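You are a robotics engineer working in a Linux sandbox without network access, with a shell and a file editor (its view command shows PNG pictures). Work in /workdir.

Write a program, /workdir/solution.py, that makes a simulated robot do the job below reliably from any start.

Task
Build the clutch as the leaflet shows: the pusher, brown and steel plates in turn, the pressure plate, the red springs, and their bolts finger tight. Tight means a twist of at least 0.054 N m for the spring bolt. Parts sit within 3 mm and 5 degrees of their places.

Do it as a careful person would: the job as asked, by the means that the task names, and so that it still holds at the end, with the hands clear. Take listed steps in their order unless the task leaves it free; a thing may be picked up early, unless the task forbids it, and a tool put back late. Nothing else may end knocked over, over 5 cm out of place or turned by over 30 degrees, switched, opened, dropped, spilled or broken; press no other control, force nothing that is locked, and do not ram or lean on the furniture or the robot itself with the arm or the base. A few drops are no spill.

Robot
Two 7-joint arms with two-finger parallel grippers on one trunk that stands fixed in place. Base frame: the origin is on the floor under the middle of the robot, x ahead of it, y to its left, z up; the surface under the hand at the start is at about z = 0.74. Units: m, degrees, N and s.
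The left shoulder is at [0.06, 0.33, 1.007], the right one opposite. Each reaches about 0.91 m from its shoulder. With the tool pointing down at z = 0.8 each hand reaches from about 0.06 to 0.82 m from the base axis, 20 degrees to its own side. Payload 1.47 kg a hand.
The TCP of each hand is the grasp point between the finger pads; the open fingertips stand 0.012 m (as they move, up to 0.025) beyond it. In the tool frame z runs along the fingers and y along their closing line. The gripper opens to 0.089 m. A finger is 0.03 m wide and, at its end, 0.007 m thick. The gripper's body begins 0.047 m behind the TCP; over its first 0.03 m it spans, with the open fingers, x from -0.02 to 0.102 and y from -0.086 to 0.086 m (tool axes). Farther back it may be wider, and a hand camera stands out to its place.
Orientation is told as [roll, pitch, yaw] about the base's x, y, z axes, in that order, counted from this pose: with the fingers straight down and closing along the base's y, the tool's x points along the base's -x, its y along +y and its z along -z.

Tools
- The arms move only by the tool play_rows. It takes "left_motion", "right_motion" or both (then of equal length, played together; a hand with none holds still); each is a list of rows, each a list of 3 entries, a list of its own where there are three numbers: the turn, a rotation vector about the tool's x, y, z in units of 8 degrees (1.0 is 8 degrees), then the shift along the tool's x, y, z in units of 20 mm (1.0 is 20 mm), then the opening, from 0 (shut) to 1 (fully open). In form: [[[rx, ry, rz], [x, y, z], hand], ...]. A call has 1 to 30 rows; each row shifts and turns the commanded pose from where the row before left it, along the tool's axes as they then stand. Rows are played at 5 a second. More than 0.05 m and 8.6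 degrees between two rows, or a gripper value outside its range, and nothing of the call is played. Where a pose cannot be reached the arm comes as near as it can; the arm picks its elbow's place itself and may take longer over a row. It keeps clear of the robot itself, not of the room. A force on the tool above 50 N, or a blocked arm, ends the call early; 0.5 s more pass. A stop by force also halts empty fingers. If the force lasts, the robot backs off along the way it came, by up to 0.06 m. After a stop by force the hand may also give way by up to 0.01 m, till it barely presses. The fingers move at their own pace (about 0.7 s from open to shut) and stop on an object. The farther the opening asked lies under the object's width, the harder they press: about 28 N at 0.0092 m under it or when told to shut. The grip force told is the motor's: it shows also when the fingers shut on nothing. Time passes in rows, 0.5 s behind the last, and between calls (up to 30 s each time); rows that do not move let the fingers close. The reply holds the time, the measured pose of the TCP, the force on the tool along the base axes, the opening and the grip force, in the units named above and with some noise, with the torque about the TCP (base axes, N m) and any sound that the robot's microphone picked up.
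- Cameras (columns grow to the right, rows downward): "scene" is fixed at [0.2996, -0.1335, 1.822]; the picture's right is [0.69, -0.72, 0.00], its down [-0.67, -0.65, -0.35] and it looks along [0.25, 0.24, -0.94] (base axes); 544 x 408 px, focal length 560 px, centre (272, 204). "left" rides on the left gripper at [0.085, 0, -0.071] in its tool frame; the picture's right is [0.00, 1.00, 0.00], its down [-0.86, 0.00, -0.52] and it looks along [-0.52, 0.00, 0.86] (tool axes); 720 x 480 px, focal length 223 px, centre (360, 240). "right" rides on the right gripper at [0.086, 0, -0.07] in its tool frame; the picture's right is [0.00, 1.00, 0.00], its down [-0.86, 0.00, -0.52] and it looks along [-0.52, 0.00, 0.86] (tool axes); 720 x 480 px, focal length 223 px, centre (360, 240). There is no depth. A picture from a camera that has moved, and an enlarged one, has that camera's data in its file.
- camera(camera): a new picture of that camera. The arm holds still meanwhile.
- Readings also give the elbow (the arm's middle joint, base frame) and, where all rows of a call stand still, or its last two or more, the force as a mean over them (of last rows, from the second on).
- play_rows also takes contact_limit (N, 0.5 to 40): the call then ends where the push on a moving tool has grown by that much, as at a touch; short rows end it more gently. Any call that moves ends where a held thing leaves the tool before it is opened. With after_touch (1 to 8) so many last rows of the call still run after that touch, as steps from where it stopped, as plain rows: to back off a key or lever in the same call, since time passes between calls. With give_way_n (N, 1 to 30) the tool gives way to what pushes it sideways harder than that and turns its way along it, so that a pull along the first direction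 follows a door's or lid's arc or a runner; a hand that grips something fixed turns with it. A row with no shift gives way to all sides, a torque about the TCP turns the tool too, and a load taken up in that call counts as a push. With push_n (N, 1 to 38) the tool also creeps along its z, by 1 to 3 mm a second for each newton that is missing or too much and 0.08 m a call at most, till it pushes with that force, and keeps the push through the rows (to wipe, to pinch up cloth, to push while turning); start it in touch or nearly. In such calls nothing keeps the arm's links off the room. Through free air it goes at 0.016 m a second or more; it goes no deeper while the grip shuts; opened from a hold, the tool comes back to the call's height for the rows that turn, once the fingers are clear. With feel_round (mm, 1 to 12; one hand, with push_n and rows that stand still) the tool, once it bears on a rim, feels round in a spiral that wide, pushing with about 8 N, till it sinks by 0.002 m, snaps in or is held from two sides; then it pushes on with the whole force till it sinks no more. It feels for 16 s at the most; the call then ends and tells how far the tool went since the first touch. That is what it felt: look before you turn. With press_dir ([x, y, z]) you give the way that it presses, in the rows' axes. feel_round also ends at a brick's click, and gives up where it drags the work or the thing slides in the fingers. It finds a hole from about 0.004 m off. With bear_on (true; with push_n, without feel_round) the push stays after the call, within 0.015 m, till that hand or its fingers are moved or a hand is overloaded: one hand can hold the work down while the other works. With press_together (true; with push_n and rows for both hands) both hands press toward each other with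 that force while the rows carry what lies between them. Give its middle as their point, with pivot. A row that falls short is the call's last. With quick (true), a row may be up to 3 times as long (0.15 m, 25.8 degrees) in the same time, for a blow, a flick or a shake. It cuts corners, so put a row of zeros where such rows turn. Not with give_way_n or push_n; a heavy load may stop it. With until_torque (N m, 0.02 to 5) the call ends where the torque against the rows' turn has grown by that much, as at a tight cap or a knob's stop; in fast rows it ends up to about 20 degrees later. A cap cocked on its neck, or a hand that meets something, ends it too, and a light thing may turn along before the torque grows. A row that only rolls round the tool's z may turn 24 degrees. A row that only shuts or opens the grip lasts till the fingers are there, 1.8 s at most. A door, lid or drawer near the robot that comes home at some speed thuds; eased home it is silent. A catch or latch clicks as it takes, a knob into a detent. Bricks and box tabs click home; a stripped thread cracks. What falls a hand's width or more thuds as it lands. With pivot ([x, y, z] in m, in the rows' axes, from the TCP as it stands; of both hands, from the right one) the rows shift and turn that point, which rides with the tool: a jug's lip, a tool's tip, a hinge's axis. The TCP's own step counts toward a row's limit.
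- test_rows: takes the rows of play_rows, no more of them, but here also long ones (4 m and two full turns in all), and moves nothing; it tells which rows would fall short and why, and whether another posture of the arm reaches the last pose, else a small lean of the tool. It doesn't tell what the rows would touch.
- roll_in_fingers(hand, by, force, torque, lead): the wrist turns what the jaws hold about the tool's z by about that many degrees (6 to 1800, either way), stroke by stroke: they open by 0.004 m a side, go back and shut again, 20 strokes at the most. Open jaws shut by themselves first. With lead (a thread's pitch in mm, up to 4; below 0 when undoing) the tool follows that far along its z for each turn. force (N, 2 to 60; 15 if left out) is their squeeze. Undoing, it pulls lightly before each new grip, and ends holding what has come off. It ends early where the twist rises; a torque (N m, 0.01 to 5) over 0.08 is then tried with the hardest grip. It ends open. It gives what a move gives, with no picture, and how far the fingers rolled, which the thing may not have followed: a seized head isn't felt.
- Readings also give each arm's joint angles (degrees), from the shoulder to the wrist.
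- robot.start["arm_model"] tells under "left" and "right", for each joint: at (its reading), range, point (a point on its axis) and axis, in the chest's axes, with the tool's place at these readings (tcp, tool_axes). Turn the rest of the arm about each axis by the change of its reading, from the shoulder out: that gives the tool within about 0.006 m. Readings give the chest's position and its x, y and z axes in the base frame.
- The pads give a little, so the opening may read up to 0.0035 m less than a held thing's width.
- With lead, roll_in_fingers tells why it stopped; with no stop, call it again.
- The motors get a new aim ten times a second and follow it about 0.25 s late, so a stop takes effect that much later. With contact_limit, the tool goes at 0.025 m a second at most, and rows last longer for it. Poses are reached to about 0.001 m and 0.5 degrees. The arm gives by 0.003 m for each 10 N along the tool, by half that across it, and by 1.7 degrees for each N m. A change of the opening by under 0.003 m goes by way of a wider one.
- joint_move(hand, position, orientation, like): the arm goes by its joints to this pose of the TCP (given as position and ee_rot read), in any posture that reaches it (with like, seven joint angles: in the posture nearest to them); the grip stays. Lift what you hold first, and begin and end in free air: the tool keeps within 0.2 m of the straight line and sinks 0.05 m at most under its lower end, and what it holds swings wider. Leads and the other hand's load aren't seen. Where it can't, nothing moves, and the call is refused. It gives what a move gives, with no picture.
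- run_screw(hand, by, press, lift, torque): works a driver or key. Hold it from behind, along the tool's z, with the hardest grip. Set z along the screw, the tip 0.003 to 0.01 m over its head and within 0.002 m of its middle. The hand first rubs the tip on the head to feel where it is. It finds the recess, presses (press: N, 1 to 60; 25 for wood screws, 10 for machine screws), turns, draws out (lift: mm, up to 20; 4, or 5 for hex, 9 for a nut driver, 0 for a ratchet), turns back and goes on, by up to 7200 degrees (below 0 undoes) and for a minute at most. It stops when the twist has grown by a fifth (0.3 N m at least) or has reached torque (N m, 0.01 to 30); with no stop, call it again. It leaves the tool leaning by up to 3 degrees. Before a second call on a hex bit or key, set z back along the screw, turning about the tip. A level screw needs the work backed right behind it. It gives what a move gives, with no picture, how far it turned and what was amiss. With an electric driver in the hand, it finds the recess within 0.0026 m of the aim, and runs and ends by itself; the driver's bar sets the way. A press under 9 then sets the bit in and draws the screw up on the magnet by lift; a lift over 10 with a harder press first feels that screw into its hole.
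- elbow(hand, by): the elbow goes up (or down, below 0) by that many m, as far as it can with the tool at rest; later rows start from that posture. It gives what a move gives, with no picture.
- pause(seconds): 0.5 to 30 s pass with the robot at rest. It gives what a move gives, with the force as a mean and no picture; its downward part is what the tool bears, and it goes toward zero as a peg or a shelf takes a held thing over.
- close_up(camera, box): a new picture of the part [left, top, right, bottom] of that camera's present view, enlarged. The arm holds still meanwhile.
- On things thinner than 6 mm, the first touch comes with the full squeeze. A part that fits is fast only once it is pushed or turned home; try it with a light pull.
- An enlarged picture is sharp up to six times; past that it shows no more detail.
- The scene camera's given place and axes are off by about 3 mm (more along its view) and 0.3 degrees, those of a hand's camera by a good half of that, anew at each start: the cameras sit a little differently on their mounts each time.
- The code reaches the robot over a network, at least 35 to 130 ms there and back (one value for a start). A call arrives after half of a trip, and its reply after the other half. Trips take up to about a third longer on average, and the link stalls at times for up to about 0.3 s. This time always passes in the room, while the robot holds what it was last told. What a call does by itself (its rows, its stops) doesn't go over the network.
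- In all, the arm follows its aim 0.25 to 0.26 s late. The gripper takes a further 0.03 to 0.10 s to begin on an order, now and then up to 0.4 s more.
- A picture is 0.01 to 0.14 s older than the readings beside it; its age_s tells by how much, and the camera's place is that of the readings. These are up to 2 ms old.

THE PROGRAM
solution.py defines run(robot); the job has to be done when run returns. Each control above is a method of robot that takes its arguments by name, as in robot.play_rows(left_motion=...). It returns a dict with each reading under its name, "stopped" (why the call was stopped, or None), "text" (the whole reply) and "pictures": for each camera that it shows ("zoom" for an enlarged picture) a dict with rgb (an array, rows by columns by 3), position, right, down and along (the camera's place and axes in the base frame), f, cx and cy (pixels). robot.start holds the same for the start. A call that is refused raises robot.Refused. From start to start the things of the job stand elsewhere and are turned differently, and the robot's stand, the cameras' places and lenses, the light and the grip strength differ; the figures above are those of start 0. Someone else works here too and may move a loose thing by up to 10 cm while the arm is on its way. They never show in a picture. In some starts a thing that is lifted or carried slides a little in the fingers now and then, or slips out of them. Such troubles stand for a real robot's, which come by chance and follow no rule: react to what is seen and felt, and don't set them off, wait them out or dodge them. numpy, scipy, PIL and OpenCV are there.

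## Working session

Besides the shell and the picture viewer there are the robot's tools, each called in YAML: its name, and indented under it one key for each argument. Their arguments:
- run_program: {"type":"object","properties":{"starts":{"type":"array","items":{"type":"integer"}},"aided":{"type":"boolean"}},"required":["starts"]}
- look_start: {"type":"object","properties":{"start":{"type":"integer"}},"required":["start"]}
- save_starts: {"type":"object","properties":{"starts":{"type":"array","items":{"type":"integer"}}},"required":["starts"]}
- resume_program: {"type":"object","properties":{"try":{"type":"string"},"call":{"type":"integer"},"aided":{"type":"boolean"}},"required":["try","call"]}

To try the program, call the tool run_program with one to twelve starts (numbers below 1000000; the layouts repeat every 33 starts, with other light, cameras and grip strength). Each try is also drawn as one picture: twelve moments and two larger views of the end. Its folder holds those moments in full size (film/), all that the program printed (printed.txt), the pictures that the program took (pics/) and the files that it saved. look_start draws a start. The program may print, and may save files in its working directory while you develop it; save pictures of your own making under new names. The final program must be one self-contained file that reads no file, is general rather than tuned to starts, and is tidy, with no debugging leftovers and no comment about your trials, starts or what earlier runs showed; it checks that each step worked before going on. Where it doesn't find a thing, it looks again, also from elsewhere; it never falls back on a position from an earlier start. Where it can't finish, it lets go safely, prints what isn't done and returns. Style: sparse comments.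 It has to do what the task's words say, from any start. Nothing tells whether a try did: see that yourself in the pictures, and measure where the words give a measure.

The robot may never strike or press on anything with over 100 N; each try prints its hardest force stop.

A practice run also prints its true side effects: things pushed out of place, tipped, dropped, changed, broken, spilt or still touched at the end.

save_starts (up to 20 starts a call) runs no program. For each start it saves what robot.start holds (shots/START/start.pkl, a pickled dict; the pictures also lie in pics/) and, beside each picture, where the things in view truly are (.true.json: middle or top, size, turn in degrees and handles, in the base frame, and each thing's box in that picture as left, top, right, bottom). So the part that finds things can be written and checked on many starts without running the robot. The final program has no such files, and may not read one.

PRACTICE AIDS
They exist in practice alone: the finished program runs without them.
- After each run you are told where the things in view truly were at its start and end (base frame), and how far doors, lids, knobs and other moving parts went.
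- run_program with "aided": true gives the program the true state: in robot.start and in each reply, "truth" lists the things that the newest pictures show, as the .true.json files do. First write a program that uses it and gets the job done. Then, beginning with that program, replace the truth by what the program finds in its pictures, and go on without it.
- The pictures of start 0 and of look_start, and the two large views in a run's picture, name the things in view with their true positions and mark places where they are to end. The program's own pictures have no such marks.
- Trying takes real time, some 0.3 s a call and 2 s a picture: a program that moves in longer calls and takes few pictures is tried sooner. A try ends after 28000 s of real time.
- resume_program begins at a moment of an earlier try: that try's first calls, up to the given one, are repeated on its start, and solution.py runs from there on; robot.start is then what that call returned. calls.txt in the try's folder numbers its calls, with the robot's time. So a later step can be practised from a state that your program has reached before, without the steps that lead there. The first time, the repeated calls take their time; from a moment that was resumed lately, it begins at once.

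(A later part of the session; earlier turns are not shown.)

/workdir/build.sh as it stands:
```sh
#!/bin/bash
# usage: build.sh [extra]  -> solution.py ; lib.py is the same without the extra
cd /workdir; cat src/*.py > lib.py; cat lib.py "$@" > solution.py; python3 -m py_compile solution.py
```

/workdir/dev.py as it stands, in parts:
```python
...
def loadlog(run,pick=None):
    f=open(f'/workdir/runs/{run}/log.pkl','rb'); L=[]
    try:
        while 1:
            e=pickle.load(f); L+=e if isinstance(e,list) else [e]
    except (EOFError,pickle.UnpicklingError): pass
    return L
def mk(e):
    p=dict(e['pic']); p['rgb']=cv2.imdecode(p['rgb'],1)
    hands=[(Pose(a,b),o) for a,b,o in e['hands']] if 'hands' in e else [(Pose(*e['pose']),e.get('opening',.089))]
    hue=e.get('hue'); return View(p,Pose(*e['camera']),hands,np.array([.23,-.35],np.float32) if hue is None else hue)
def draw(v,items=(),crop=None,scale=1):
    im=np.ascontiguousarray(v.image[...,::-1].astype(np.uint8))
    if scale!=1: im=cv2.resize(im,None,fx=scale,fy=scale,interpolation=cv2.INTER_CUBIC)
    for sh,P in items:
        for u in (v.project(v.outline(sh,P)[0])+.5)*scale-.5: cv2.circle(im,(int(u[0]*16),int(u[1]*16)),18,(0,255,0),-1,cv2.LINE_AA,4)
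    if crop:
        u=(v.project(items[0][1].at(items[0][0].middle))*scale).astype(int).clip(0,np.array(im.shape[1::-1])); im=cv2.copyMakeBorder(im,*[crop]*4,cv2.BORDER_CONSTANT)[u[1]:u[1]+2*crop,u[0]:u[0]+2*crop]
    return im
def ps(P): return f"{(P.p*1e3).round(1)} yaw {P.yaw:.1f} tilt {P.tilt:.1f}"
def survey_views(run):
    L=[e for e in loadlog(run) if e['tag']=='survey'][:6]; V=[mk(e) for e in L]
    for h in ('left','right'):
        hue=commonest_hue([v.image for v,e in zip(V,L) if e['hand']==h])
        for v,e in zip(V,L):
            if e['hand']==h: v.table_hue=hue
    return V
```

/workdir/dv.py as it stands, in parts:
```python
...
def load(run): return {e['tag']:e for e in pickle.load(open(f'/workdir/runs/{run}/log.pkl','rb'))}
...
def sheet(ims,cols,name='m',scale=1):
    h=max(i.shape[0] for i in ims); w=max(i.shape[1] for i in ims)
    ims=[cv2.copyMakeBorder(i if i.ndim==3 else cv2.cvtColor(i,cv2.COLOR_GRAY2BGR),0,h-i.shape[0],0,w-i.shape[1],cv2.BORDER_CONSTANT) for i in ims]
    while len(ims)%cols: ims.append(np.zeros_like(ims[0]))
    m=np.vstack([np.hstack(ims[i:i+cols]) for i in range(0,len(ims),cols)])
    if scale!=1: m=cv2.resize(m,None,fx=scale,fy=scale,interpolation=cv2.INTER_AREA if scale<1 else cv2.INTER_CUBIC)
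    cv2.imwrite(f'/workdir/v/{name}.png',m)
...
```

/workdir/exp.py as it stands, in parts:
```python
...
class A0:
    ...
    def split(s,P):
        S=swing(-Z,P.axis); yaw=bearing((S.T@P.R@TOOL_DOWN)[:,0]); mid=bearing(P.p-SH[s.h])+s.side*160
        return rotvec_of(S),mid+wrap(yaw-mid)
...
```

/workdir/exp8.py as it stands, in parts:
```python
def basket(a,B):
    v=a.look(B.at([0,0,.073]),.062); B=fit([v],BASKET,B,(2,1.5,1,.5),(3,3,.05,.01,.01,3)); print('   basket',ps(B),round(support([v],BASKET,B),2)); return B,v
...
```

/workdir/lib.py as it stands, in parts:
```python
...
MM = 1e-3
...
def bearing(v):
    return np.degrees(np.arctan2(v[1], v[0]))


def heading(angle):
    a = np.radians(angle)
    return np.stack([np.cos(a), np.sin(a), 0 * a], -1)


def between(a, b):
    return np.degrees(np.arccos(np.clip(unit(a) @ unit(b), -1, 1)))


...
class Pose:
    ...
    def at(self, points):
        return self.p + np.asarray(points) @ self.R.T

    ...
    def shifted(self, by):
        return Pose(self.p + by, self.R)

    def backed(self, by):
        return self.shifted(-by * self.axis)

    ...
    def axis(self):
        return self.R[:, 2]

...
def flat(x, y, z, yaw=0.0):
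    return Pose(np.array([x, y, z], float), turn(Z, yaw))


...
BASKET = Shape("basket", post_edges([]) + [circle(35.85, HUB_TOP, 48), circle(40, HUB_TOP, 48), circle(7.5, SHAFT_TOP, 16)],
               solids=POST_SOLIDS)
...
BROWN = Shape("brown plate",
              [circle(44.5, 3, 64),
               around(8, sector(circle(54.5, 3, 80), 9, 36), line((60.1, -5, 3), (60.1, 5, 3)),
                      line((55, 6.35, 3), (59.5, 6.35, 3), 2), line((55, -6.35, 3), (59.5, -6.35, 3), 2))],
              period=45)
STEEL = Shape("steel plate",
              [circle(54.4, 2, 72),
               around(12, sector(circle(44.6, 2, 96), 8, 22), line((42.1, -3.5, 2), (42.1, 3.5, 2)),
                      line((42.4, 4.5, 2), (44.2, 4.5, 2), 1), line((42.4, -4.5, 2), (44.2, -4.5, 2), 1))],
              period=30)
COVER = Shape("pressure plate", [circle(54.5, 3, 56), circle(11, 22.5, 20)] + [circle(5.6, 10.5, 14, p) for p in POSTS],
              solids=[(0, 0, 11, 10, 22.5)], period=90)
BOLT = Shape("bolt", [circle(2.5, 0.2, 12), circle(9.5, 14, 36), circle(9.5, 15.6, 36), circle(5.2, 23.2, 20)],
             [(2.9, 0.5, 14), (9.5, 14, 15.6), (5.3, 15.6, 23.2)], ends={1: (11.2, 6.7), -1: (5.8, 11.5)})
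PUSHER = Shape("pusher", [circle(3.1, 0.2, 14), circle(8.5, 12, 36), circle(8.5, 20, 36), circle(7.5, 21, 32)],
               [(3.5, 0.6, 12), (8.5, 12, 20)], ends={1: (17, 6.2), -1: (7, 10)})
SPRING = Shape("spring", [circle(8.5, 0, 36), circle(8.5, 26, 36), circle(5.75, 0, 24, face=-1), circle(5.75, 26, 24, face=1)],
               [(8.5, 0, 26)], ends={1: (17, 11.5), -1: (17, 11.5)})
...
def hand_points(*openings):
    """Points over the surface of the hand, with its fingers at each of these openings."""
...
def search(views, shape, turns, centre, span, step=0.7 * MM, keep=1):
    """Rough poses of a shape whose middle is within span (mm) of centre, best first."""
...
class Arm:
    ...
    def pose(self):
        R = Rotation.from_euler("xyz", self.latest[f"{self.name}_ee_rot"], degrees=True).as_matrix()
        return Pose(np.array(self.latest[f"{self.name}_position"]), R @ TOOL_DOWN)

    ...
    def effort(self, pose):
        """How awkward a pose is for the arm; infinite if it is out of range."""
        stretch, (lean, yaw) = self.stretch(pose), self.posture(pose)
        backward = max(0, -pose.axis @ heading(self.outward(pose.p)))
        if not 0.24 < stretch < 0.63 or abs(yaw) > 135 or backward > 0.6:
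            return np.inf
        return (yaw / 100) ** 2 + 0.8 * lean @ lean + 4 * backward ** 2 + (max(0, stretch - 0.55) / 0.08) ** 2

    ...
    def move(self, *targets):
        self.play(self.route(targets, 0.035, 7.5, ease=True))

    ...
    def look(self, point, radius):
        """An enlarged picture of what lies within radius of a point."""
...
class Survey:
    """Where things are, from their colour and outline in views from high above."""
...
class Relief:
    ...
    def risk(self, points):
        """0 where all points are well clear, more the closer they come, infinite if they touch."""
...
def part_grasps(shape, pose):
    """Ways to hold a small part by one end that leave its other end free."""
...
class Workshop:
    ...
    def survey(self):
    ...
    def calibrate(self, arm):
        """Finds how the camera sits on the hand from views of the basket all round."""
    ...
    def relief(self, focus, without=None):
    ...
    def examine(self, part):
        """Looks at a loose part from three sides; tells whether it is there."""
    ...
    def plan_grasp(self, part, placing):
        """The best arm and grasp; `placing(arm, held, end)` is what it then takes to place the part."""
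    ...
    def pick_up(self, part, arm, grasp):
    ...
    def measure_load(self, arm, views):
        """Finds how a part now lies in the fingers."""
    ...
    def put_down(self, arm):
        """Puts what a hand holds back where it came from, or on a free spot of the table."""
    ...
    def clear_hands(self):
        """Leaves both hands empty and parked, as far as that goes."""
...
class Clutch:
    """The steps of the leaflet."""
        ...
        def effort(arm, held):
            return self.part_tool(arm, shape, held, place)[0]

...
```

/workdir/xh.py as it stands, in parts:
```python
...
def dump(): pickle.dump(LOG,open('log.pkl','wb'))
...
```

```bash
cd /workdir && grep "cannot be made" -B2 runs/027_start114/trace.txt | cut -c1-150 | head -8; python3 - <<'E'
from dev import *
import re
L=loadlog('027_start114'); T=open('runs/027_start114/trace.txt').read().split('\n')
ids=[int(re.search(r'\(v(\d+)\)',T[i-1]).group(1)) for i,l in enumerate(T) if '! measure_load' in l]
sheet([draw(mk(L[i])) for i in ids],2,scale=.7)
E
cat > exp11.py <<'E'
def run(robot):
    C=Clutch(robot); W=C.shop; W.survey()
    for a in W.arms: W.calibrate(a)
    for i in range(32):
        shape=(BOLT,SPRING,BOLT,COVER)[i%4]
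        try:
            parts=sorted([p for p in W.table.loose if shape in p.shapes or (shape is BOLT and PUSHER in p.shapes)],key=lambda p:p.place[0]); plan=None
            for part in parts:
                if W.examine(part): plan=W.plan_grasp(part,lambda arm,h,e:abs(h.axis[0])*5)
                if plan: break
                W.table.loose.remove(part)
            if not plan: continue
            arm,g=plan; shape=part.shapes[0]
            if shape is COVER: g.tool=g.tool.backed(-3.5*MM)
            W.pick_up(part,arm,g); t0=arm.latest['t']; n=arm.load.pose; T=arm.pose; out=[]
            arm.move(T.shifted(Z*.06))
            for d in (heading(bearing(np.array([.55,.3*arm.side,0])-T.p))*.16+Z*.05,0*Z):
                arm.move(T.shifted(Z*.07+d)); W.measure_load(arm,[arm.look((arm.pose@arm.load.pose).p,shape.radius+.012)]); q=arm.load.pose
            out.append(f"{((q.p-n.p)*1e3).round(0)} r{between(q.axis,n.axis):.0f}")
            print(shape.name[:4],*out,end='; ')
            W.put_down(arm); W.table.loose.insert(0,part)
        except Trouble as e:
            print('\nTROUBLE',e); W.clear_hands(); W.survey()
E
./build.sh xt.py exp11.py
```

```text
  275.4 c190 cpu31      sup <genexpr> (v41) brown plate [608.4 415.6 838.1] y11.3 t2.0 0.18
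  275.4 c190 cpu31      sup <genexpr> (v41) brown plate [608.4 412.1 840.4] y10.8 t10.4 0.13
  275.4 c190 cpu31 ! measure_load the brown plate cannot be made out in the fingers
--
  451.1 c307 cpu57      sup <genexpr> (v64) brown plate [608.3 418.9 838.8] y9.0 t0.9 0.07
  451.1 c307 cpu57      sup <genexpr> (v64) brown plate [608.3 415.2 837. ] y7.6 t13.0 0.20
  451.1 c307 cpu57 ! measure_load the brown plate cannot be made out in the fingers
```

View /workdir/v/m.png

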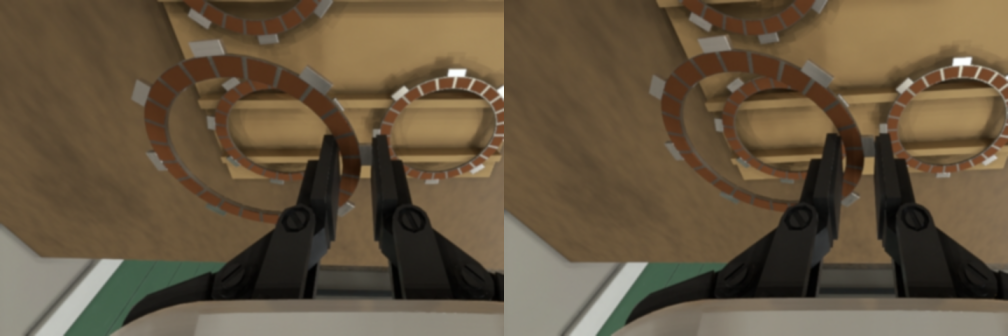

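run_program:
  starts: [114,121,133]

```text
start 114: the program ran to its end; ended at 1852 s after 1227 calls; force stops 0; side effects: none; picture: runs/028_start114/film.png
truly, at the start (base frame, m): clutch basket middle [0.528, 0.11, 0.788], turned -90.0 degrees; friction plate middle [0.479, 0.447, 0.761], turned -86.0 degrees; friction plate middle [0.488, 0.307, 0.761], turned -77.0 degrees; friction plate middle [0.618, 0.456, 0.761], turned -100.0 degrees; friction plate middle [0.628, 0.316, 0.761], turned -81.0 degrees; steel plate middle [0.523, -0.075, 0.761], turned -83.0 degrees; steel plate middle [0.523, -0.215, 0.761], turned -94.0 degrees; steel plate middle [0.663, -0.075, 0.761], turned -78.0 degrees; pressure plate middle [0.663, -0.215, 0.771], turned -80.0 degrees; clutch pusher middle [0.68, 0.139, 0.758], turned 76.0 degrees; clutch spring middle [0.395, 0.176, 0.753], turned -100.0 degrees; clutch spring middle [0.68, 0.016, 0.753], turned -76.0 degrees; clutch spring middle [0.761, 0.043, 0.753], turned -174.0 degrees; clutch spring middle [0.758, 0.124, 0.753], turned -175.0 degrees; spring bolt middle [0.757, 0.238, 0.752], turned -159.0 degrees; spring bolt middle [0.697, 0.092, 0.764], turned 178.0 degrees
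truly, at the end (base frame, m): clutch basket middle [0.528, 0.11, 0.788], turned -90.0 degrees; friction plate middle [0.479, 0.447, 0.761], turned -86.0 degrees; friction plate middle [0.488, 0.307, 0.761], turned -77.0 degrees; friction plate middle [0.618, 0.456, 0.761], turned -100.0 degrees; friction plate middle [0.628, 0.316, 0.761], turned -81.0 degrees; steel plate middle [0.523, -0.075, 0.761], turned -83.0 degrees; steel plate middle [0.523, -0.215, 0.761], turned -94.0 degrees; steel plate middle [0.663, -0.075, 0.761], turned -78.0 degrees; pressure plate middle [0.663, -0.217, 0.771], turned -80.0 degrees; clutch pusher middle [0.68, 0.139, 0.758], turned 76.0 degrees; clutch spring middle [0.406, 0.194, 0.748], turned -27.0 degrees; clutch spring middle [0.677, 0.015, 0.753], turned -83.0 degrees; clutch spring middle [0.761, 0.043, 0.753], turned -174.0 degrees; clutch spring middle [0.758, 0.124, 0.753], turned -175.0 degrees; spring bolt middle [0.757, 0.238, 0.752], turned -159.0 degrees; spring bolt middle [0.697, 0.092, 0.764], turned 178.0 degrees
bolt [-1. -0.  0.] r2; 
TROUBLE the spring left the right hand
bolt [-1. -0.  0.] r2; 
TROUBLE the fingers met something beside the pressure plate
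bolt [ 5. -0. -7.] r2; spri [-0. -0. -1.] r3; bolt [-2. -0.  1.] r1; pres [-1.  2. -0.] r2; bolt [ 0. -0. -2.] r0; spri [-0. -0. -1.] r4; bolt [-1. -0.  1.] r1; 
TROUBLE the fingers met something beside the pressure plate
bolt [-1.  0.  0.] r1; spri [-0. -0. -3.] r4; bolt [-1.  0. -0.] r2; pres [ 1. -0. -0.] r2; bolt [-11.  -0.  -9.] r31; spri [ 0.  0. -1.] r3; bolt [ 5.  0. -8.] r0; 
TROUBLE the fingers met something beside the pressure plate
bolt [ 1. -0. -6.] r6; spri [ 0. -0. -1.] r3; bolt [-12.  -0.  -7.] r31; pres [-0.  0. -0.] r2; bolt [ 3.  0. -5.] r1; spri [-0. -0. -1.] r3; bolt [ 4.  0. -6.] r1; 
TROUBLE the fingers met something beside the pressure plate
bolt [-17.  -0. -12.] r33; spri [-0.  0.  0.] r0; bolt [-13.   0. -12.] r25; 
TROUBLE the fingers met something beside the pressure plate

start 121: the program ran to its end; ended at 1952 s after 1300 calls; force stops 0; side effects: none; picture: runs/028_start121/film.png
truly, at the start (base frame, m): clutch basket middle [0.483, 0.105, 0.788], turned -86.0 degrees; friction plate middle [0.41, 0.477, 0.761], turned -106.0 degrees; friction plate middle [0.373, 0.342, 0.761], turned -97.0 degrees; friction plate middle [0.545, 0.439, 0.761], turned -120.0 degrees; friction plate middle [0.508, 0.304, 0.761], turned -101.0 degrees; steel plate middle [0.514, -0.083, 0.761], turned -85.0 degrees; steel plate middle [0.51, -0.223, 0.761], turned -96.0 degrees; steel plate middle [0.654, -0.088, 0.761], turned -80.0 degrees; pressure plate middle [0.65, -0.228, 0.771], turned -82.0 degrees; clutch pusher middle [0.751, 0.079, 0.751], turned 44.0 degrees; clutch spring middle [0.648, 0.153, 0.761], turned 89.0 degrees; clutch spring middle [0.665, 0.209, 0.753], turned -172.0 degrees; clutch spring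 middle [0.768, -0.134, 0.753], turned 126.0 degrees; clutch spring middle [0.646, 0.03, 0.761], turned 89.0 degrees; spring bolt middle [0.756, 0.132, 0.752], turned -62.0 degrees; spring bolt middle [0.768, -0.178, 0.752], turned 117.0 degrees
truly, at the end (base frame, m): clutch basket middle [0.483, 0.105, 0.788], turned -86.0 degrees; friction plate middle [0.41, 0.477, 0.761], turned -106.0 degrees; friction plate middle [0.373, 0.342, 0.761], turned -97.0 degrees; friction plate middle [0.545, 0.439, 0.761], turned -120.0 degrees; friction plate middle [0.508, 0.304, 0.761], turned -101.0 degrees; steel plate middle [0.514, -0.084, 0.761], turned -85.0 degrees; steel plate middle [0.51, -0.223, 0.761], turned -96.0 degrees; steel plate middle [0.654, -0.088, 0.761], turned -80.0 degrees; pressure plate middle [0.653, -0.223, 0.771], turned -82.0 degrees; clutch pusher middle [0.753, 0.123, 0.75], turned -102.0 degrees; clutch spring middle [0.604, 0.219, 0.753], turned 118.0 degrees; clutch spring middle [0.665, 0.209, 0.753], turned -172.0 degrees; clutch spring middle [0.768, -0.134, 0.753], turned 126.0 degrees; clutch spring middle [0.555, -0.029, 0.756], turned 126.0 degrees; spring bolt middle [0.761, 0.154, 0.75], turned 11.0 degrees; spring bolt middle [0.768, -0.178, 0.752], turned 117.0 degrees
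push [-1. -0.  1.] r0; spri [-0. -0. -0.] r0; push [-0.  0.  1.] r3; 
TROUBLE the fingers met something beside the pressure plate
push [-1. -0.  1.] r0; spri [-0.  0. -0.] r0; push [-1. -0.  1.] r0; 
TROUBLE the fingers met something beside the pressure plate
push [-1.  0.  2.] r2; spri [-1. -0.  1.] r1; push [-1. -0.  1.] r0; pres [ 1.  0. -0.] r2; push [-0.  0.  2.] r3; spri [-1. -0. -1.] r3; push [-1. -0.  1.] r0; 
TROUBLE the fingers met something beside the pressure plate
push [-1. -0.  1.] r0; spri [-1. -0.  0.] r1; 
TROUBLE the spring left the left hand
push [-1. -0.  2.] r0; 
TROUBLE the fingers met something beside the pressure plate
push [-1. -0.  1.] r0; spri [-0. -0. -0.] r0; push [0. 0. 3.] r4; 
TROUBLE the fingers met something beside the pressure plate
push [0. 0. 1.] r4; 
TROUBLE the spring left the left hand
push [-1. -0.  1.] r0; 
TROUBLE the pusher left the left hand
pres [ 2. -0. -0.] r2; push [-1.  1.  0.] r2; spri [-1. -0.  2.] r4; push [-0.  0. -0.] r2; 
TROUBLE the fingers met something beside the pressure plate

start 133: the program ran to its end; ended at 1838 s after 1253 calls; force stops 0; side effects: none; picture: runs/028_start133/film.png
truly, at the start (base frame, m): clutch basket middle [0.517, 0.053, 0.788], turned -82.0 degrees; friction plate middle [0.498, 0.403, 0.761], turned -91.0 degrees; friction plate middle [0.495, 0.263, 0.761], turned -82.0 degrees; friction plate middle [0.638, 0.399, 0.761], turned -105.0 degrees; friction plate middle [0.635, 0.259, 0.761], turned -86.0 degrees; steel plate middle [0.526, -0.131, 0.761], turned -84.0 degrees; steel plate middle [0.524, -0.271, 0.761], turned -95.0 degrees; steel plate middle [0.666, -0.133, 0.761], turned -79.0 degrees; pressure plate middle [0.664, -0.273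, 0.771], turned -81.0 degrees; clutch pusher middle [0.759, 0.012, 0.751], turned -16.0 degrees; clutch spring middle [0.751, 0.241, 0.753], turned 60.0 degrees; clutch spring middle [0.346, 0.033, 0.753], turned 77.0 degrees; clutch spring middle [0.672, 0.04, 0.761], turned 90.0 degrees; clutch spring middle [0.612, 0.019, 0.748], turned 99.0 degrees; spring bolt middle [0.693, 0.162, 0.752], turned -106.0 degrees; spring bolt middle [0.772, 0.325, 0.752], turned -54.0 degrees
truly, at the end (base frame, m): clutch basket middle [0.517, 0.053, 0.788], turned -82.0 degrees; friction plate middle [0.498, 0.403, 0.761], turned -91.0 degrees; friction plate middle [0.495, 0.263, 0.761], turned -82.0 degrees; friction plate middle [0.638, 0.399, 0.761], turned -105.0 degrees; friction plate middle [0.635, 0.259, 0.761], turned -86.0 degrees; steel plate middle [0.527, -0.131, 0.761], turned -84.0 degrees; steel plate middle [0.525, -0.271, 0.761], turned -95.0 degrees; steel plate middle [0.667, -0.133, 0.761], turned -79.0 degrees; pressure plate middle [0.669, -0.269, 0.771], turned -80.0 degrees; clutch pusher middle [0.759, 0.012, 0.751], turned -16.0 degrees; clutch spring middle [0.751, 0.241, 0.753], turned 60.0 degrees; clutch spring middle [0.346, 0.035, 0.753], turned 65.0 degrees; clutch spring middle [0.672, 0.04, 0.761], turned 90.0 degrees; clutch spring middle [0.612, 0.019, 0.748], turned 99.0 degrees; spring bolt middle [0.689, 0.151, 0.75], turned -68.0 degrees; spring bolt middle [0.772, 0.325, 0.752], turned -54.0 degrees
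bolt [-2. -0. -1.] r4; spri [-0.  0.  0.] r0; bolt [-1.  0.  0.] r5; pres [-1. -1. -1.] r2; bolt [ 6. -0. -5.] r19; spri [-0.  0.  1.] r0; bolt [-2.  0. -0.] r4; pres [ 1. -1.  2.] r2; bolt [ 0. -0.  0.] r6; spri [-0.  0.  0.] r0; bolt [ 6. -0. -5.] r19; 
TROUBLE the fingers met something beside the pressure plate

TROUBLE the bolt left the left hand
spri [0. 0. 0.] r0; bolt [ 2.  0. -5.] r3; pres [-0. -1. -1.] r2; bolt [-1.  0.  0.] r3; spri [-0.  0.  0.] r0; bolt [ 3.  0. -5.] r3; pres [ 1. -0. -1.] r2; 
TROUBLE the bolt left the left hand
spri [-0.  0.  0.] r0; bolt [-1.  0. -1.] r1; pres [ 1. -1. -0.] r2; bolt [ 4.  0. -7.] r5; spri [-1.  0.  0.] r0; 
TROUBLE the bolt left the left hand

TROUBLE the fingers met something beside the pressure plate
bolt [-2.  0.  1.] r1; spri [-1.  0.  0.] r0; bolt [-1. -0.  0.] r0; 
TROUBLE the pressure plate left the right hand
```

```bash
cd /workdir && python3 - <<'E'
import re,glob
for f in sorted(glob.glob('runs/02[678]*/trace.txt')):
    T=open(f).read().split('\n'); out=[]
    for i,l in enumerate(T):
        if '  take ' in l and '->' in l: t0=float(l.split()[0]); c0=int(l.split()[1][1:])
        if ' ! ' in l and 'left the' in l and not (' ! ' in T[i-1] and 'left the' in T[i-1]) or 'held thing left' in l:
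            m=re.search(r'row (\d+)',l); s=f"{float(l.split()[0])-t0:.1f}s/c{int(l.split()[1][1:])-c0}"
            if not out or not out[-1].startswith(s): out.append(s+(f"/r{m.group(1)}" if m else ''))
    print(f[5:17],*out)
from dev import *
L=loadlog('028_start114'); T=open('runs/028_start114/trace.txt').read().split('\n')
ids=[int(re.search(r'\(v(\d+)\)',l).group(1)) for l in T if 'measure_load' in l and '->' in l]
names=[T[i-1].split()[6] for i,l in enumerate(T) if 'measure_load' in l and '->' in l]
b=[i for i,n in zip(ids,names) if n=='bolt']; s=[i for i,n in zip(ids,names) if n=='spring']
sheet([draw(mk(L[i]))[:,120:600] for i in (b[1],b[5],b[17],s[1])],4,scale=.7)
E
```

```text
026_start100
026_start114 1.1s/c1 5.2s/c3/r14 5.9s/c3/r17 5.5s/c3/r15
026_start121 6.8s/c4/r18
027_start114 4.0s/c3/r5
027_start121 6.4s/c5/r8 5.8s/c4/r8
027_start133 5.7s/c4/r8
028_start114
028_start121 11.7s/c9/r11 5.7s/c4/r8 10.5s/c8/r9
028_start133 1.9s/c2 2.2s/c2/r1 4.1s/c3/r5
```

View /workdir/v/m.png

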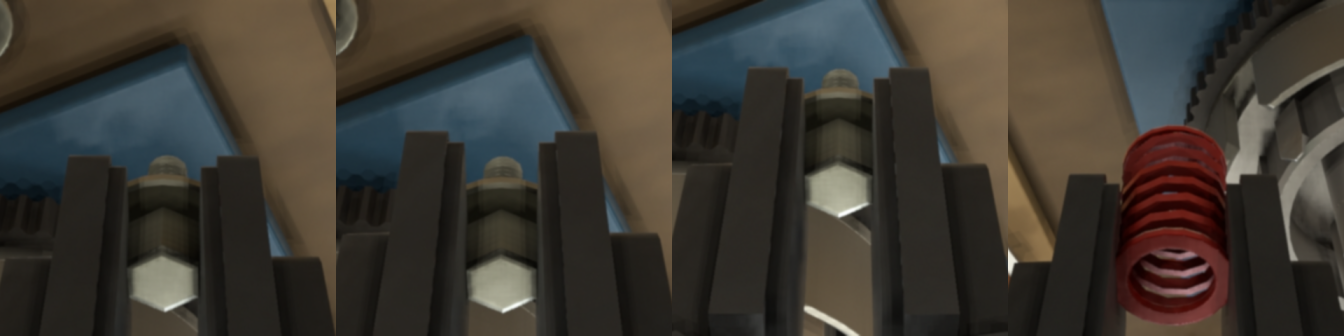

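```bash
cd /workdir && cat > p1.py <<'E'
from dev import *
import sys,os
class Fake:
    Refused=KeyError
    def __init__(s,n): s.start=pickle.load(open(f'shots/{n}/start.pkl','rb'))
def shop_for(run):
    n=int(run.split('start')[1])%33; C=Clutch(Fake(n)); W=C.shop; f=f'v/S_{run}.pkl'
    if not os.path.exists(f): pickle.dump(Survey(survey_views(run),BASKET),open(f,'wb'))
    S=pickle.load(open(f,'rb')); by={s.name:s for s in (BROWN,STEEL,COVER,BOLT,PUSHER,SPRING)}
    for l in S.loose: l.shapes=[by[s.name] for s in l.shapes]
    S.loose=[l for l in S.loose if abs(l.place[1]-S.basket.p[1])<.41]
    W.table=S; W.basket=S.basket
    for a in W.arms: a.would_reach=lambda t:True; a.park=lambda:None
    return C,W
E
python3 - <<'E'
from p1 import *
C,W=shop_for('026_start100'); print(ps(W.table.racks[0]),[ps(l) for l in W.table.leaflets])
l=min(W.table.loose,key=lambda l:np.linalg.norm(l.place-[.759,.012,.75])); l.pose=flat(.759,.012,.74)
print([(p.place*1e3).round() for p in W.table.loose if np.linalg.norm(p.place-l.place)<.07])
r=W.relief(l.place,l); o=[]
for g in part_grasps(PUSHER,l.pose):
    e=min(a.effort(g.tool) for a in W.arms)
    if e<np.inf: o.append((r.risk(g.tool.at(hand_points(g.width+.007,g.width))) ,e,g.cost,180-g.tool.tilt))
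print(len(o),np.round(sorted(o)[:4],1), sorted(set(round(x[3]) for x in o)))
L=loadlog('026_start100'); im=cv2.resize(np.uint8(np.clip(r.maps[0][200:400,200:400].T[::-1,::-1]*4,0,255)),(480,480),interpolation=0)
sheet([draw(mk(L[2])),im],2,scale=.8)
E
```

```text
[683.8  63.8 740. ] yaw -0.2 tilt 0.0 ['[784.  62. 740.] yaw 0.0 tilt 0.0']
[array([762.,  16., 755.])]
0 [] []
```

View /workdir/v/m.png

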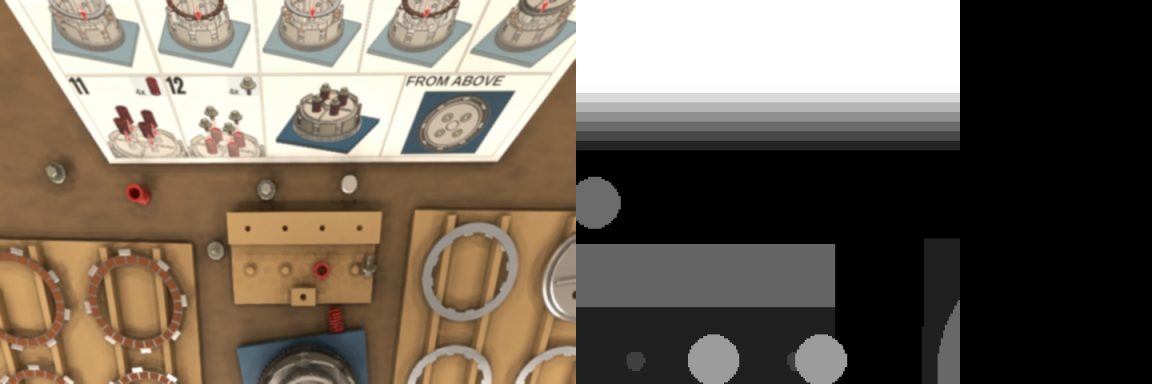

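```bash
cd /workdir && cat build.sh && wc -l src/*.py xt.py && cat src/a_base.py src/b_shapes.py
```

```text
#!/bin/bash
# usage: build.sh [extra]  -> solution.py ; lib.py is the same without the extra
cd /workdir; cat src/*.py > lib.py; cat lib.py "$@" > solution.py; python3 -m py_compile solution.py
  120 src/a_base.py
  137 src/b_shapes.py
  250 src/c_vision.py
  205 src/d_arms.py
  134 src/e_survey.py
  109 src/f_grasps.py
  478 src/g_job.py
   73 xt.py
 1506 total
"""Builds the clutch: pusher, brown and steel plates in turn, pressure plate, springs, bolts."""
from dataclasses import dataclass
from functools import partial
from itertools import combinations

import cv2
import numpy as np
from scipy.spatial.transform import Rotation

MM = 1e-3
X, Y, Z = np.eye(3)
TABLE = 0.74
TOOL_DOWN = np.diag([-1.0, 1.0, -1.0])
FULLY_OPEN = 0.089
TIP = 25.2 * MM


class Trouble(Exception):
    """A step did not work out."""


# ---------------------------------------------------------------- geometry

def unit(v):
    return v / (np.linalg.norm(v, axis=-1, keepdims=True) + 1e-12)


def wrap(angle, period=360.0):
    return (angle + period / 2) % period - period / 2


def bearing(v):
    return np.degrees(np.arctan2(v[1], v[0]))


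def heading(angle):
    a = np.radians(angle)
    return np.stack([np.cos(a), np.sin(a), 0 * a], -1)


def between(a, b):
    return np.degrees(np.arccos(np.clip(unit(a) @ unit(b), -1, 1)))


def spin(rotvec):
    return cv2.Rodrigues(np.asarray(rotvec, float))[0]


def turn(axis, angle):
    return spin(unit(axis) * np.radians(angle))


def rotvec_of(R):
    return Rotation.from_matrix(R).as_rotvec()


def swing(a, b):
    """The shortest rotation that takes direction a to direction b."""
    axis = np.cross(a, b)
    if np.linalg.norm(axis) < 1e-9:
        axis = np.cross(a, X if abs(a[0]) < 0.9 else Y)
    return turn(axis, between(a, b))


def axes_from(y, z):
    z = unit(z)
    y = unit(y - z * (y @ z))
    return np.stack([np.cross(y, z), y, z], 1)


@dataclass(eq=False)
class Pose:
    p: np.ndarray
    R: np.ndarray

    def __matmul__(self, other):
        return Pose(self.p + self.R @ other.p, self.R @ other.R)

    def inverse(self):
        return Pose(-self.R.T @ self.p, self.R.T)

    def at(self, points):
        return self.p + np.asarray(points) @ self.R.T

    def local(self, points):
        return (np.asarray(points) - self.p) @ self.R

    def shifted(self, by):
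        return Pose(self.p + by, self.R)

    def backed(self, by):
        return self.shifted(-by * self.axis)

    def flipped(self, about):
        return Pose(self.at(2 * about), self.R @ turn(X, 180))

    def rolled(self, angle):
        return Pose(self.p, self.R @ turn(Z, angle))

    @property
    def axis(self):
        return self.R[:, 2]

    @property
    def yaw(self):
        return bearing(self.R[:, 0])

    @property
    def tilt(self):
        return between(self.axis, Z)


def flat(x, y, z, yaw=0.0):
    return Pose(np.array([x, y, z], float), turn(Z, yaw))


def pointing_down(yaw):
    return turn(Z, yaw) @ TOOL_DOWN



# ---------------------------------------------------------------- shapes
# An edge point is [place, tangent, side from which it shows]; drawings are in mm.

def circle(radius, z, count=32, centre=(0, 0), wall=0, face=0):
    out = heading((np.arange(count) + 0.5) * 360 / count)
    return np.stack([radius * out + [*centre, z], np.cross(Z, out), wall * out + face * Z], 1)


def line(a, b, count=3, side=(0, 0, 0)):
    a, b = np.array(a, float), np.array(b, float)
    return np.array([[a + (b - a) * (i + 0.5) / count, unit(b - a), side] for i in range(count)])


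def rectangle(x0, x1, y0, y1, z):
    corners = [(x0, y0, z), (x1, y0, z), (x1, y1, z), (x0, y1, z)]
    return np.concatenate([line(a, b, int(np.linalg.norm(np.subtract(a, b)) / 6) + 1)
                           for a, b in zip(corners, corners[1:] + corners[:1])])


def around(count, *edges, first=0):
    one = np.concatenate(edges)
    return np.concatenate([one @ turn(Z, first + i * 360 / count).T for i in range(count)])


def sector(edges, start, end):
    return edges[(bearing(edges[:, 0].T) - start) % 360 < end - start]


class Shape:
    """Sharp edges, round sides (r, z0, z1) and the cylinders (x, y, r, z0, z1) that hide them.

    A plate's outline repeats after `period` degrees; a small part has two `ends` (width, depth) to hold it by.
    """

    def __init__(self, name, edges, rounds=(), solids=(), period=None, ends=None):
        self.edges = np.concatenate(edges) * np.array([MM, 1, 1])[:, None]
        self.rounds = np.array(rounds, float).reshape(-1, 3) * MM
        self.solids = np.array([(0, 0, *r) for r in rounds] + list(solids), float).reshape(-1, 5) * MM
        self.name, self.period, self.ends = name, period, ends
        self.middle = Z * (self.edges[:, 0, 2].min() + self.edges[:, 0, 2].max()) / 2
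        self.radius = np.linalg.norm(self.edges[:, 0] - self.middle, axis=1).max()

    def outline(self, eye):
        """Edge points and tangents that show from a place given in the shape's frame."""
        facing = np.einsum("ij,ij->i", self.edges[:, 2], eye - self.edges[:, 0]) >= 0
        points, tangents = [self.edges[facing, 0]], [self.edges[facing, 1]]
        off = np.hypot(eye[0], eye[1])
        for r, z0, z1 in self.rounds[self.rounds[:, 0] < off]:
            sides = r * heading(bearing(eye) + np.array([-1, 1]) * np.degrees(np.arccos(r / off)))
            count = int((z1 - z0) * off / np.linalg.norm(eye) / (1.4 * MM))
            heights = z0 + (z1 - z0) * (np.arange(count) + 0.5) / max(count, 1)
            points.append((sides[:, None] + heights[:, None] * Z).reshape(-1, 3))
            tangents.append(np.tile(Z, (2 * count, 1)))
        points, tangents = np.concatenate(points), np.concatenate(tangents)
        shown = ~self.hides(points, eye)
        return points[shown], tangents[shown]

    def hides(self, points, eye, skin=0.15 * MM):
        x, y, r, z0, z1 = self.solids.T[:, :, None]
        px, py, pz = points[:, 0] - x, points[:, 1] - y, points[:, 2]
        dx, dy, dz = (eye - points).T + 1e-9
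        a, b = dx * dx + dy * dy, px * dx + py * dy
        root = np.sqrt(np.maximum(b * b - a * (px * px + py * py - (r - skin) ** 2), 0))
        low, high = (z0 + skin - pz) / dz, (z1 - skin - pz) / dz
        enter = np.maximum((-b - root) / a, np.minimum(low, high)).clip(0)
        return (enter < np.minimum((-b + root) / a, np.maximum(low, high))).any(0)


FIRST_PLATE, PUSHER_SEAT, COVER_SEAT, SPRING_SEAT, BOLT_SEAT = 43.5, 45.5, 61.5, 65, 82
SHAFT_TOP, HUB_TOP, WALL_TOP, POST_TOP = 57, 66, 70, 96
POSTS = [tuple(25.46 * heading(45 + 90 * k)[:2]) for k in range(4)]
POST_SOLIDS = [(*p, 5, 42, POST_TOP - 0.6) for p in POSTS]


def post_edges(bolted):
    return [circle(9.5, POST_TOP + 1.6, 32, p) if k in bolted else circle(3, POST_TOP - 0.6, 20, p)
            for k, p in enumerate(POSTS)]


BASKET = Shape("basket", post_edges([]) + [circle(35.85, HUB_TOP, 48), circle(40, HUB_TOP, 48), circle(7.5, SHAFT_TOP, 16)],
               solids=POST_SOLIDS)
COVERED_BASKET = Shape("basket", [circle(11, COVER_SEAT + 22.5, 32), around(8, sector(circle(60, WALL_TOP, 80), 9, 36))]
                       + [circle(9, POST_TOP - 2, 16, p) for p in POSTS])

BROWN = Shape("brown plate",
              [circle(44.5, 3, 64),
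               around(8, sector(circle(54.5, 3, 80), 9, 36), line((60.1, -5, 3), (60.1, 5, 3)),
                      line((55, 6.35, 3), (59.5, 6.35, 3), 2), line((55, -6.35, 3), (59.5, -6.35, 3), 2))],
              period=45)
STEEL = Shape("steel plate",
              [circle(54.4, 2, 72),
               around(12, sector(circle(44.6, 2, 96), 8, 22), line((42.1, -3.5, 2), (42.1, 3.5, 2)),
                      line((42.4, 4.5, 2), (44.2, 4.5, 2), 1), line((42.4, -4.5, 2), (44.2, -4.5, 2), 1))],
              period=30)
COVER = Shape("pressure plate", [circle(54.5, 3, 56), circle(11, 22.5, 20)] + [circle(5.6, 10.5, 14, p) for p in POSTS],
              solids=[(0, 0, 11, 10, 22.5)], period=90)

BOLT = Shape("bolt", [circle(2.5, 0.2, 12), circle(9.5, 14, 36), circle(9.5, 15.6, 36), circle(5.2, 23.2, 20)],
             [(2.9, 0.5, 14), (9.5, 14, 15.6), (5.3, 15.6, 23.2)], ends={1: (11.2, 6.7), -1: (5.8, 11.5)})
PUSHER = Shape("pusher", [circle(3.1, 0.2, 14), circle(8.5, 12, 36), circle(8.5, 20, 36), circle(7.5, 21, 32)],
               [(3.5, 0.6, 12), (8.5, 12, 20)], ends={1: (17, 6.2), -1: (7, 10)})
SPRING = Shape("spring", [circle(8.5, 0, 36), circle(8.5, 26, 36), circle(5.75, 0, 24, face=-1), circle(5.75, 26, 24, face=1)],
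               [(8.5, 0, 26)], ends={1: (17, 11.5), -1: (17, 11.5)})

# Blocks are (x0, x1, y0, y1, top) and pegs (x, y, radius, top).
TRAY_BLOCKS = [(-138, 138, -138, 138, 8)] + [(-133, 133, y - 4, y + 4, 20) for y in (-100, -40, 40, 100)]
RACK_BLOCKS = [(-50, 50, -83, 83, 8), (18, 50, -83, 83, 25), (-50, -30, -14, 14, 25)]
RACK_PEGS = [(-10, y, 4.5, 16) for y in (-63, -21, 21, 63)]
LEAFLET_BLOCKS = [(x, 250, -212, 212, 1.8 * (x + 5)) for x in range(0, 150, 5)]
BASE_BLOCKS = [(-82, 82, -72, 72, 16)]
BASKET_PEGS = [(0, 0, 68, 36), (0, 0, 60, WALL_TOP), (0, 0, 35, POST_TOP + 10)]
TRAY = Shape("tray", [rectangle(*block) for block in TRAY_BLOCKS])
RACK = Shape("rack", [rectangle(*block) for block in RACK_BLOCKS] + [circle(r, z, 8, (x, y)) for x, y, r, z in RACK_PEGS]
             + [circle(3.1, 25, 8, (34, y)) for y in (-62, -21, 21, 62)] + [circle(4, 25, 8, (-40, 0))])

HAND_BOXES = np.array([[[-20, -58, -60], [20, 58, -43]], [[-35, -52, -100], [35, 52, -47]], [[-52, -30, -110], [0, 30, -60]],
                       [[65, -18, -105], [112, 18, -60]], [[-48, -48, -260], [48, 48, -100]]]) * MM


def finger_boxes(opening):
    """Lower and upper corners, in the tool frame, of the boxes that make up both fingers."""
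    boxes = np.array([[[-15, 0, -40], [15, 7, 0]], [[-8, 0, -40], [8, 13.3, -8]], [[-15, 0, -60], [15, 19, -40]]]) * MM
    tip = (np.sqrt(55 ** 2 - (opening / MM / 2 - 9) ** 2) - 29.7) * MM
    boxes = boxes + [0, opening / 2, tip]
    return np.concatenate([boxes, np.sort(boxes * [1, -1, 1], 1)])


def hand_points(*openings):
    """Points over the surface of the hand, with its fingers at each of these openings."""
    clouds = []
    for boxes, spacing in [(finger_boxes(opening), 4 * MM) for opening in openings] + [(HAND_BOXES, 16 * MM)]:
        for low, high in boxes:
            ticks = [np.linspace(a, b, int((b - a) / spacing) + 2) for a, b in zip(low, high)]
            points = np.stack(np.meshgrid(*ticks), -1).reshape(-1, 3)
            clouds.append(points[((points == low) | (points == high)).any(1)])
    return np.concatenate(clouds)
```

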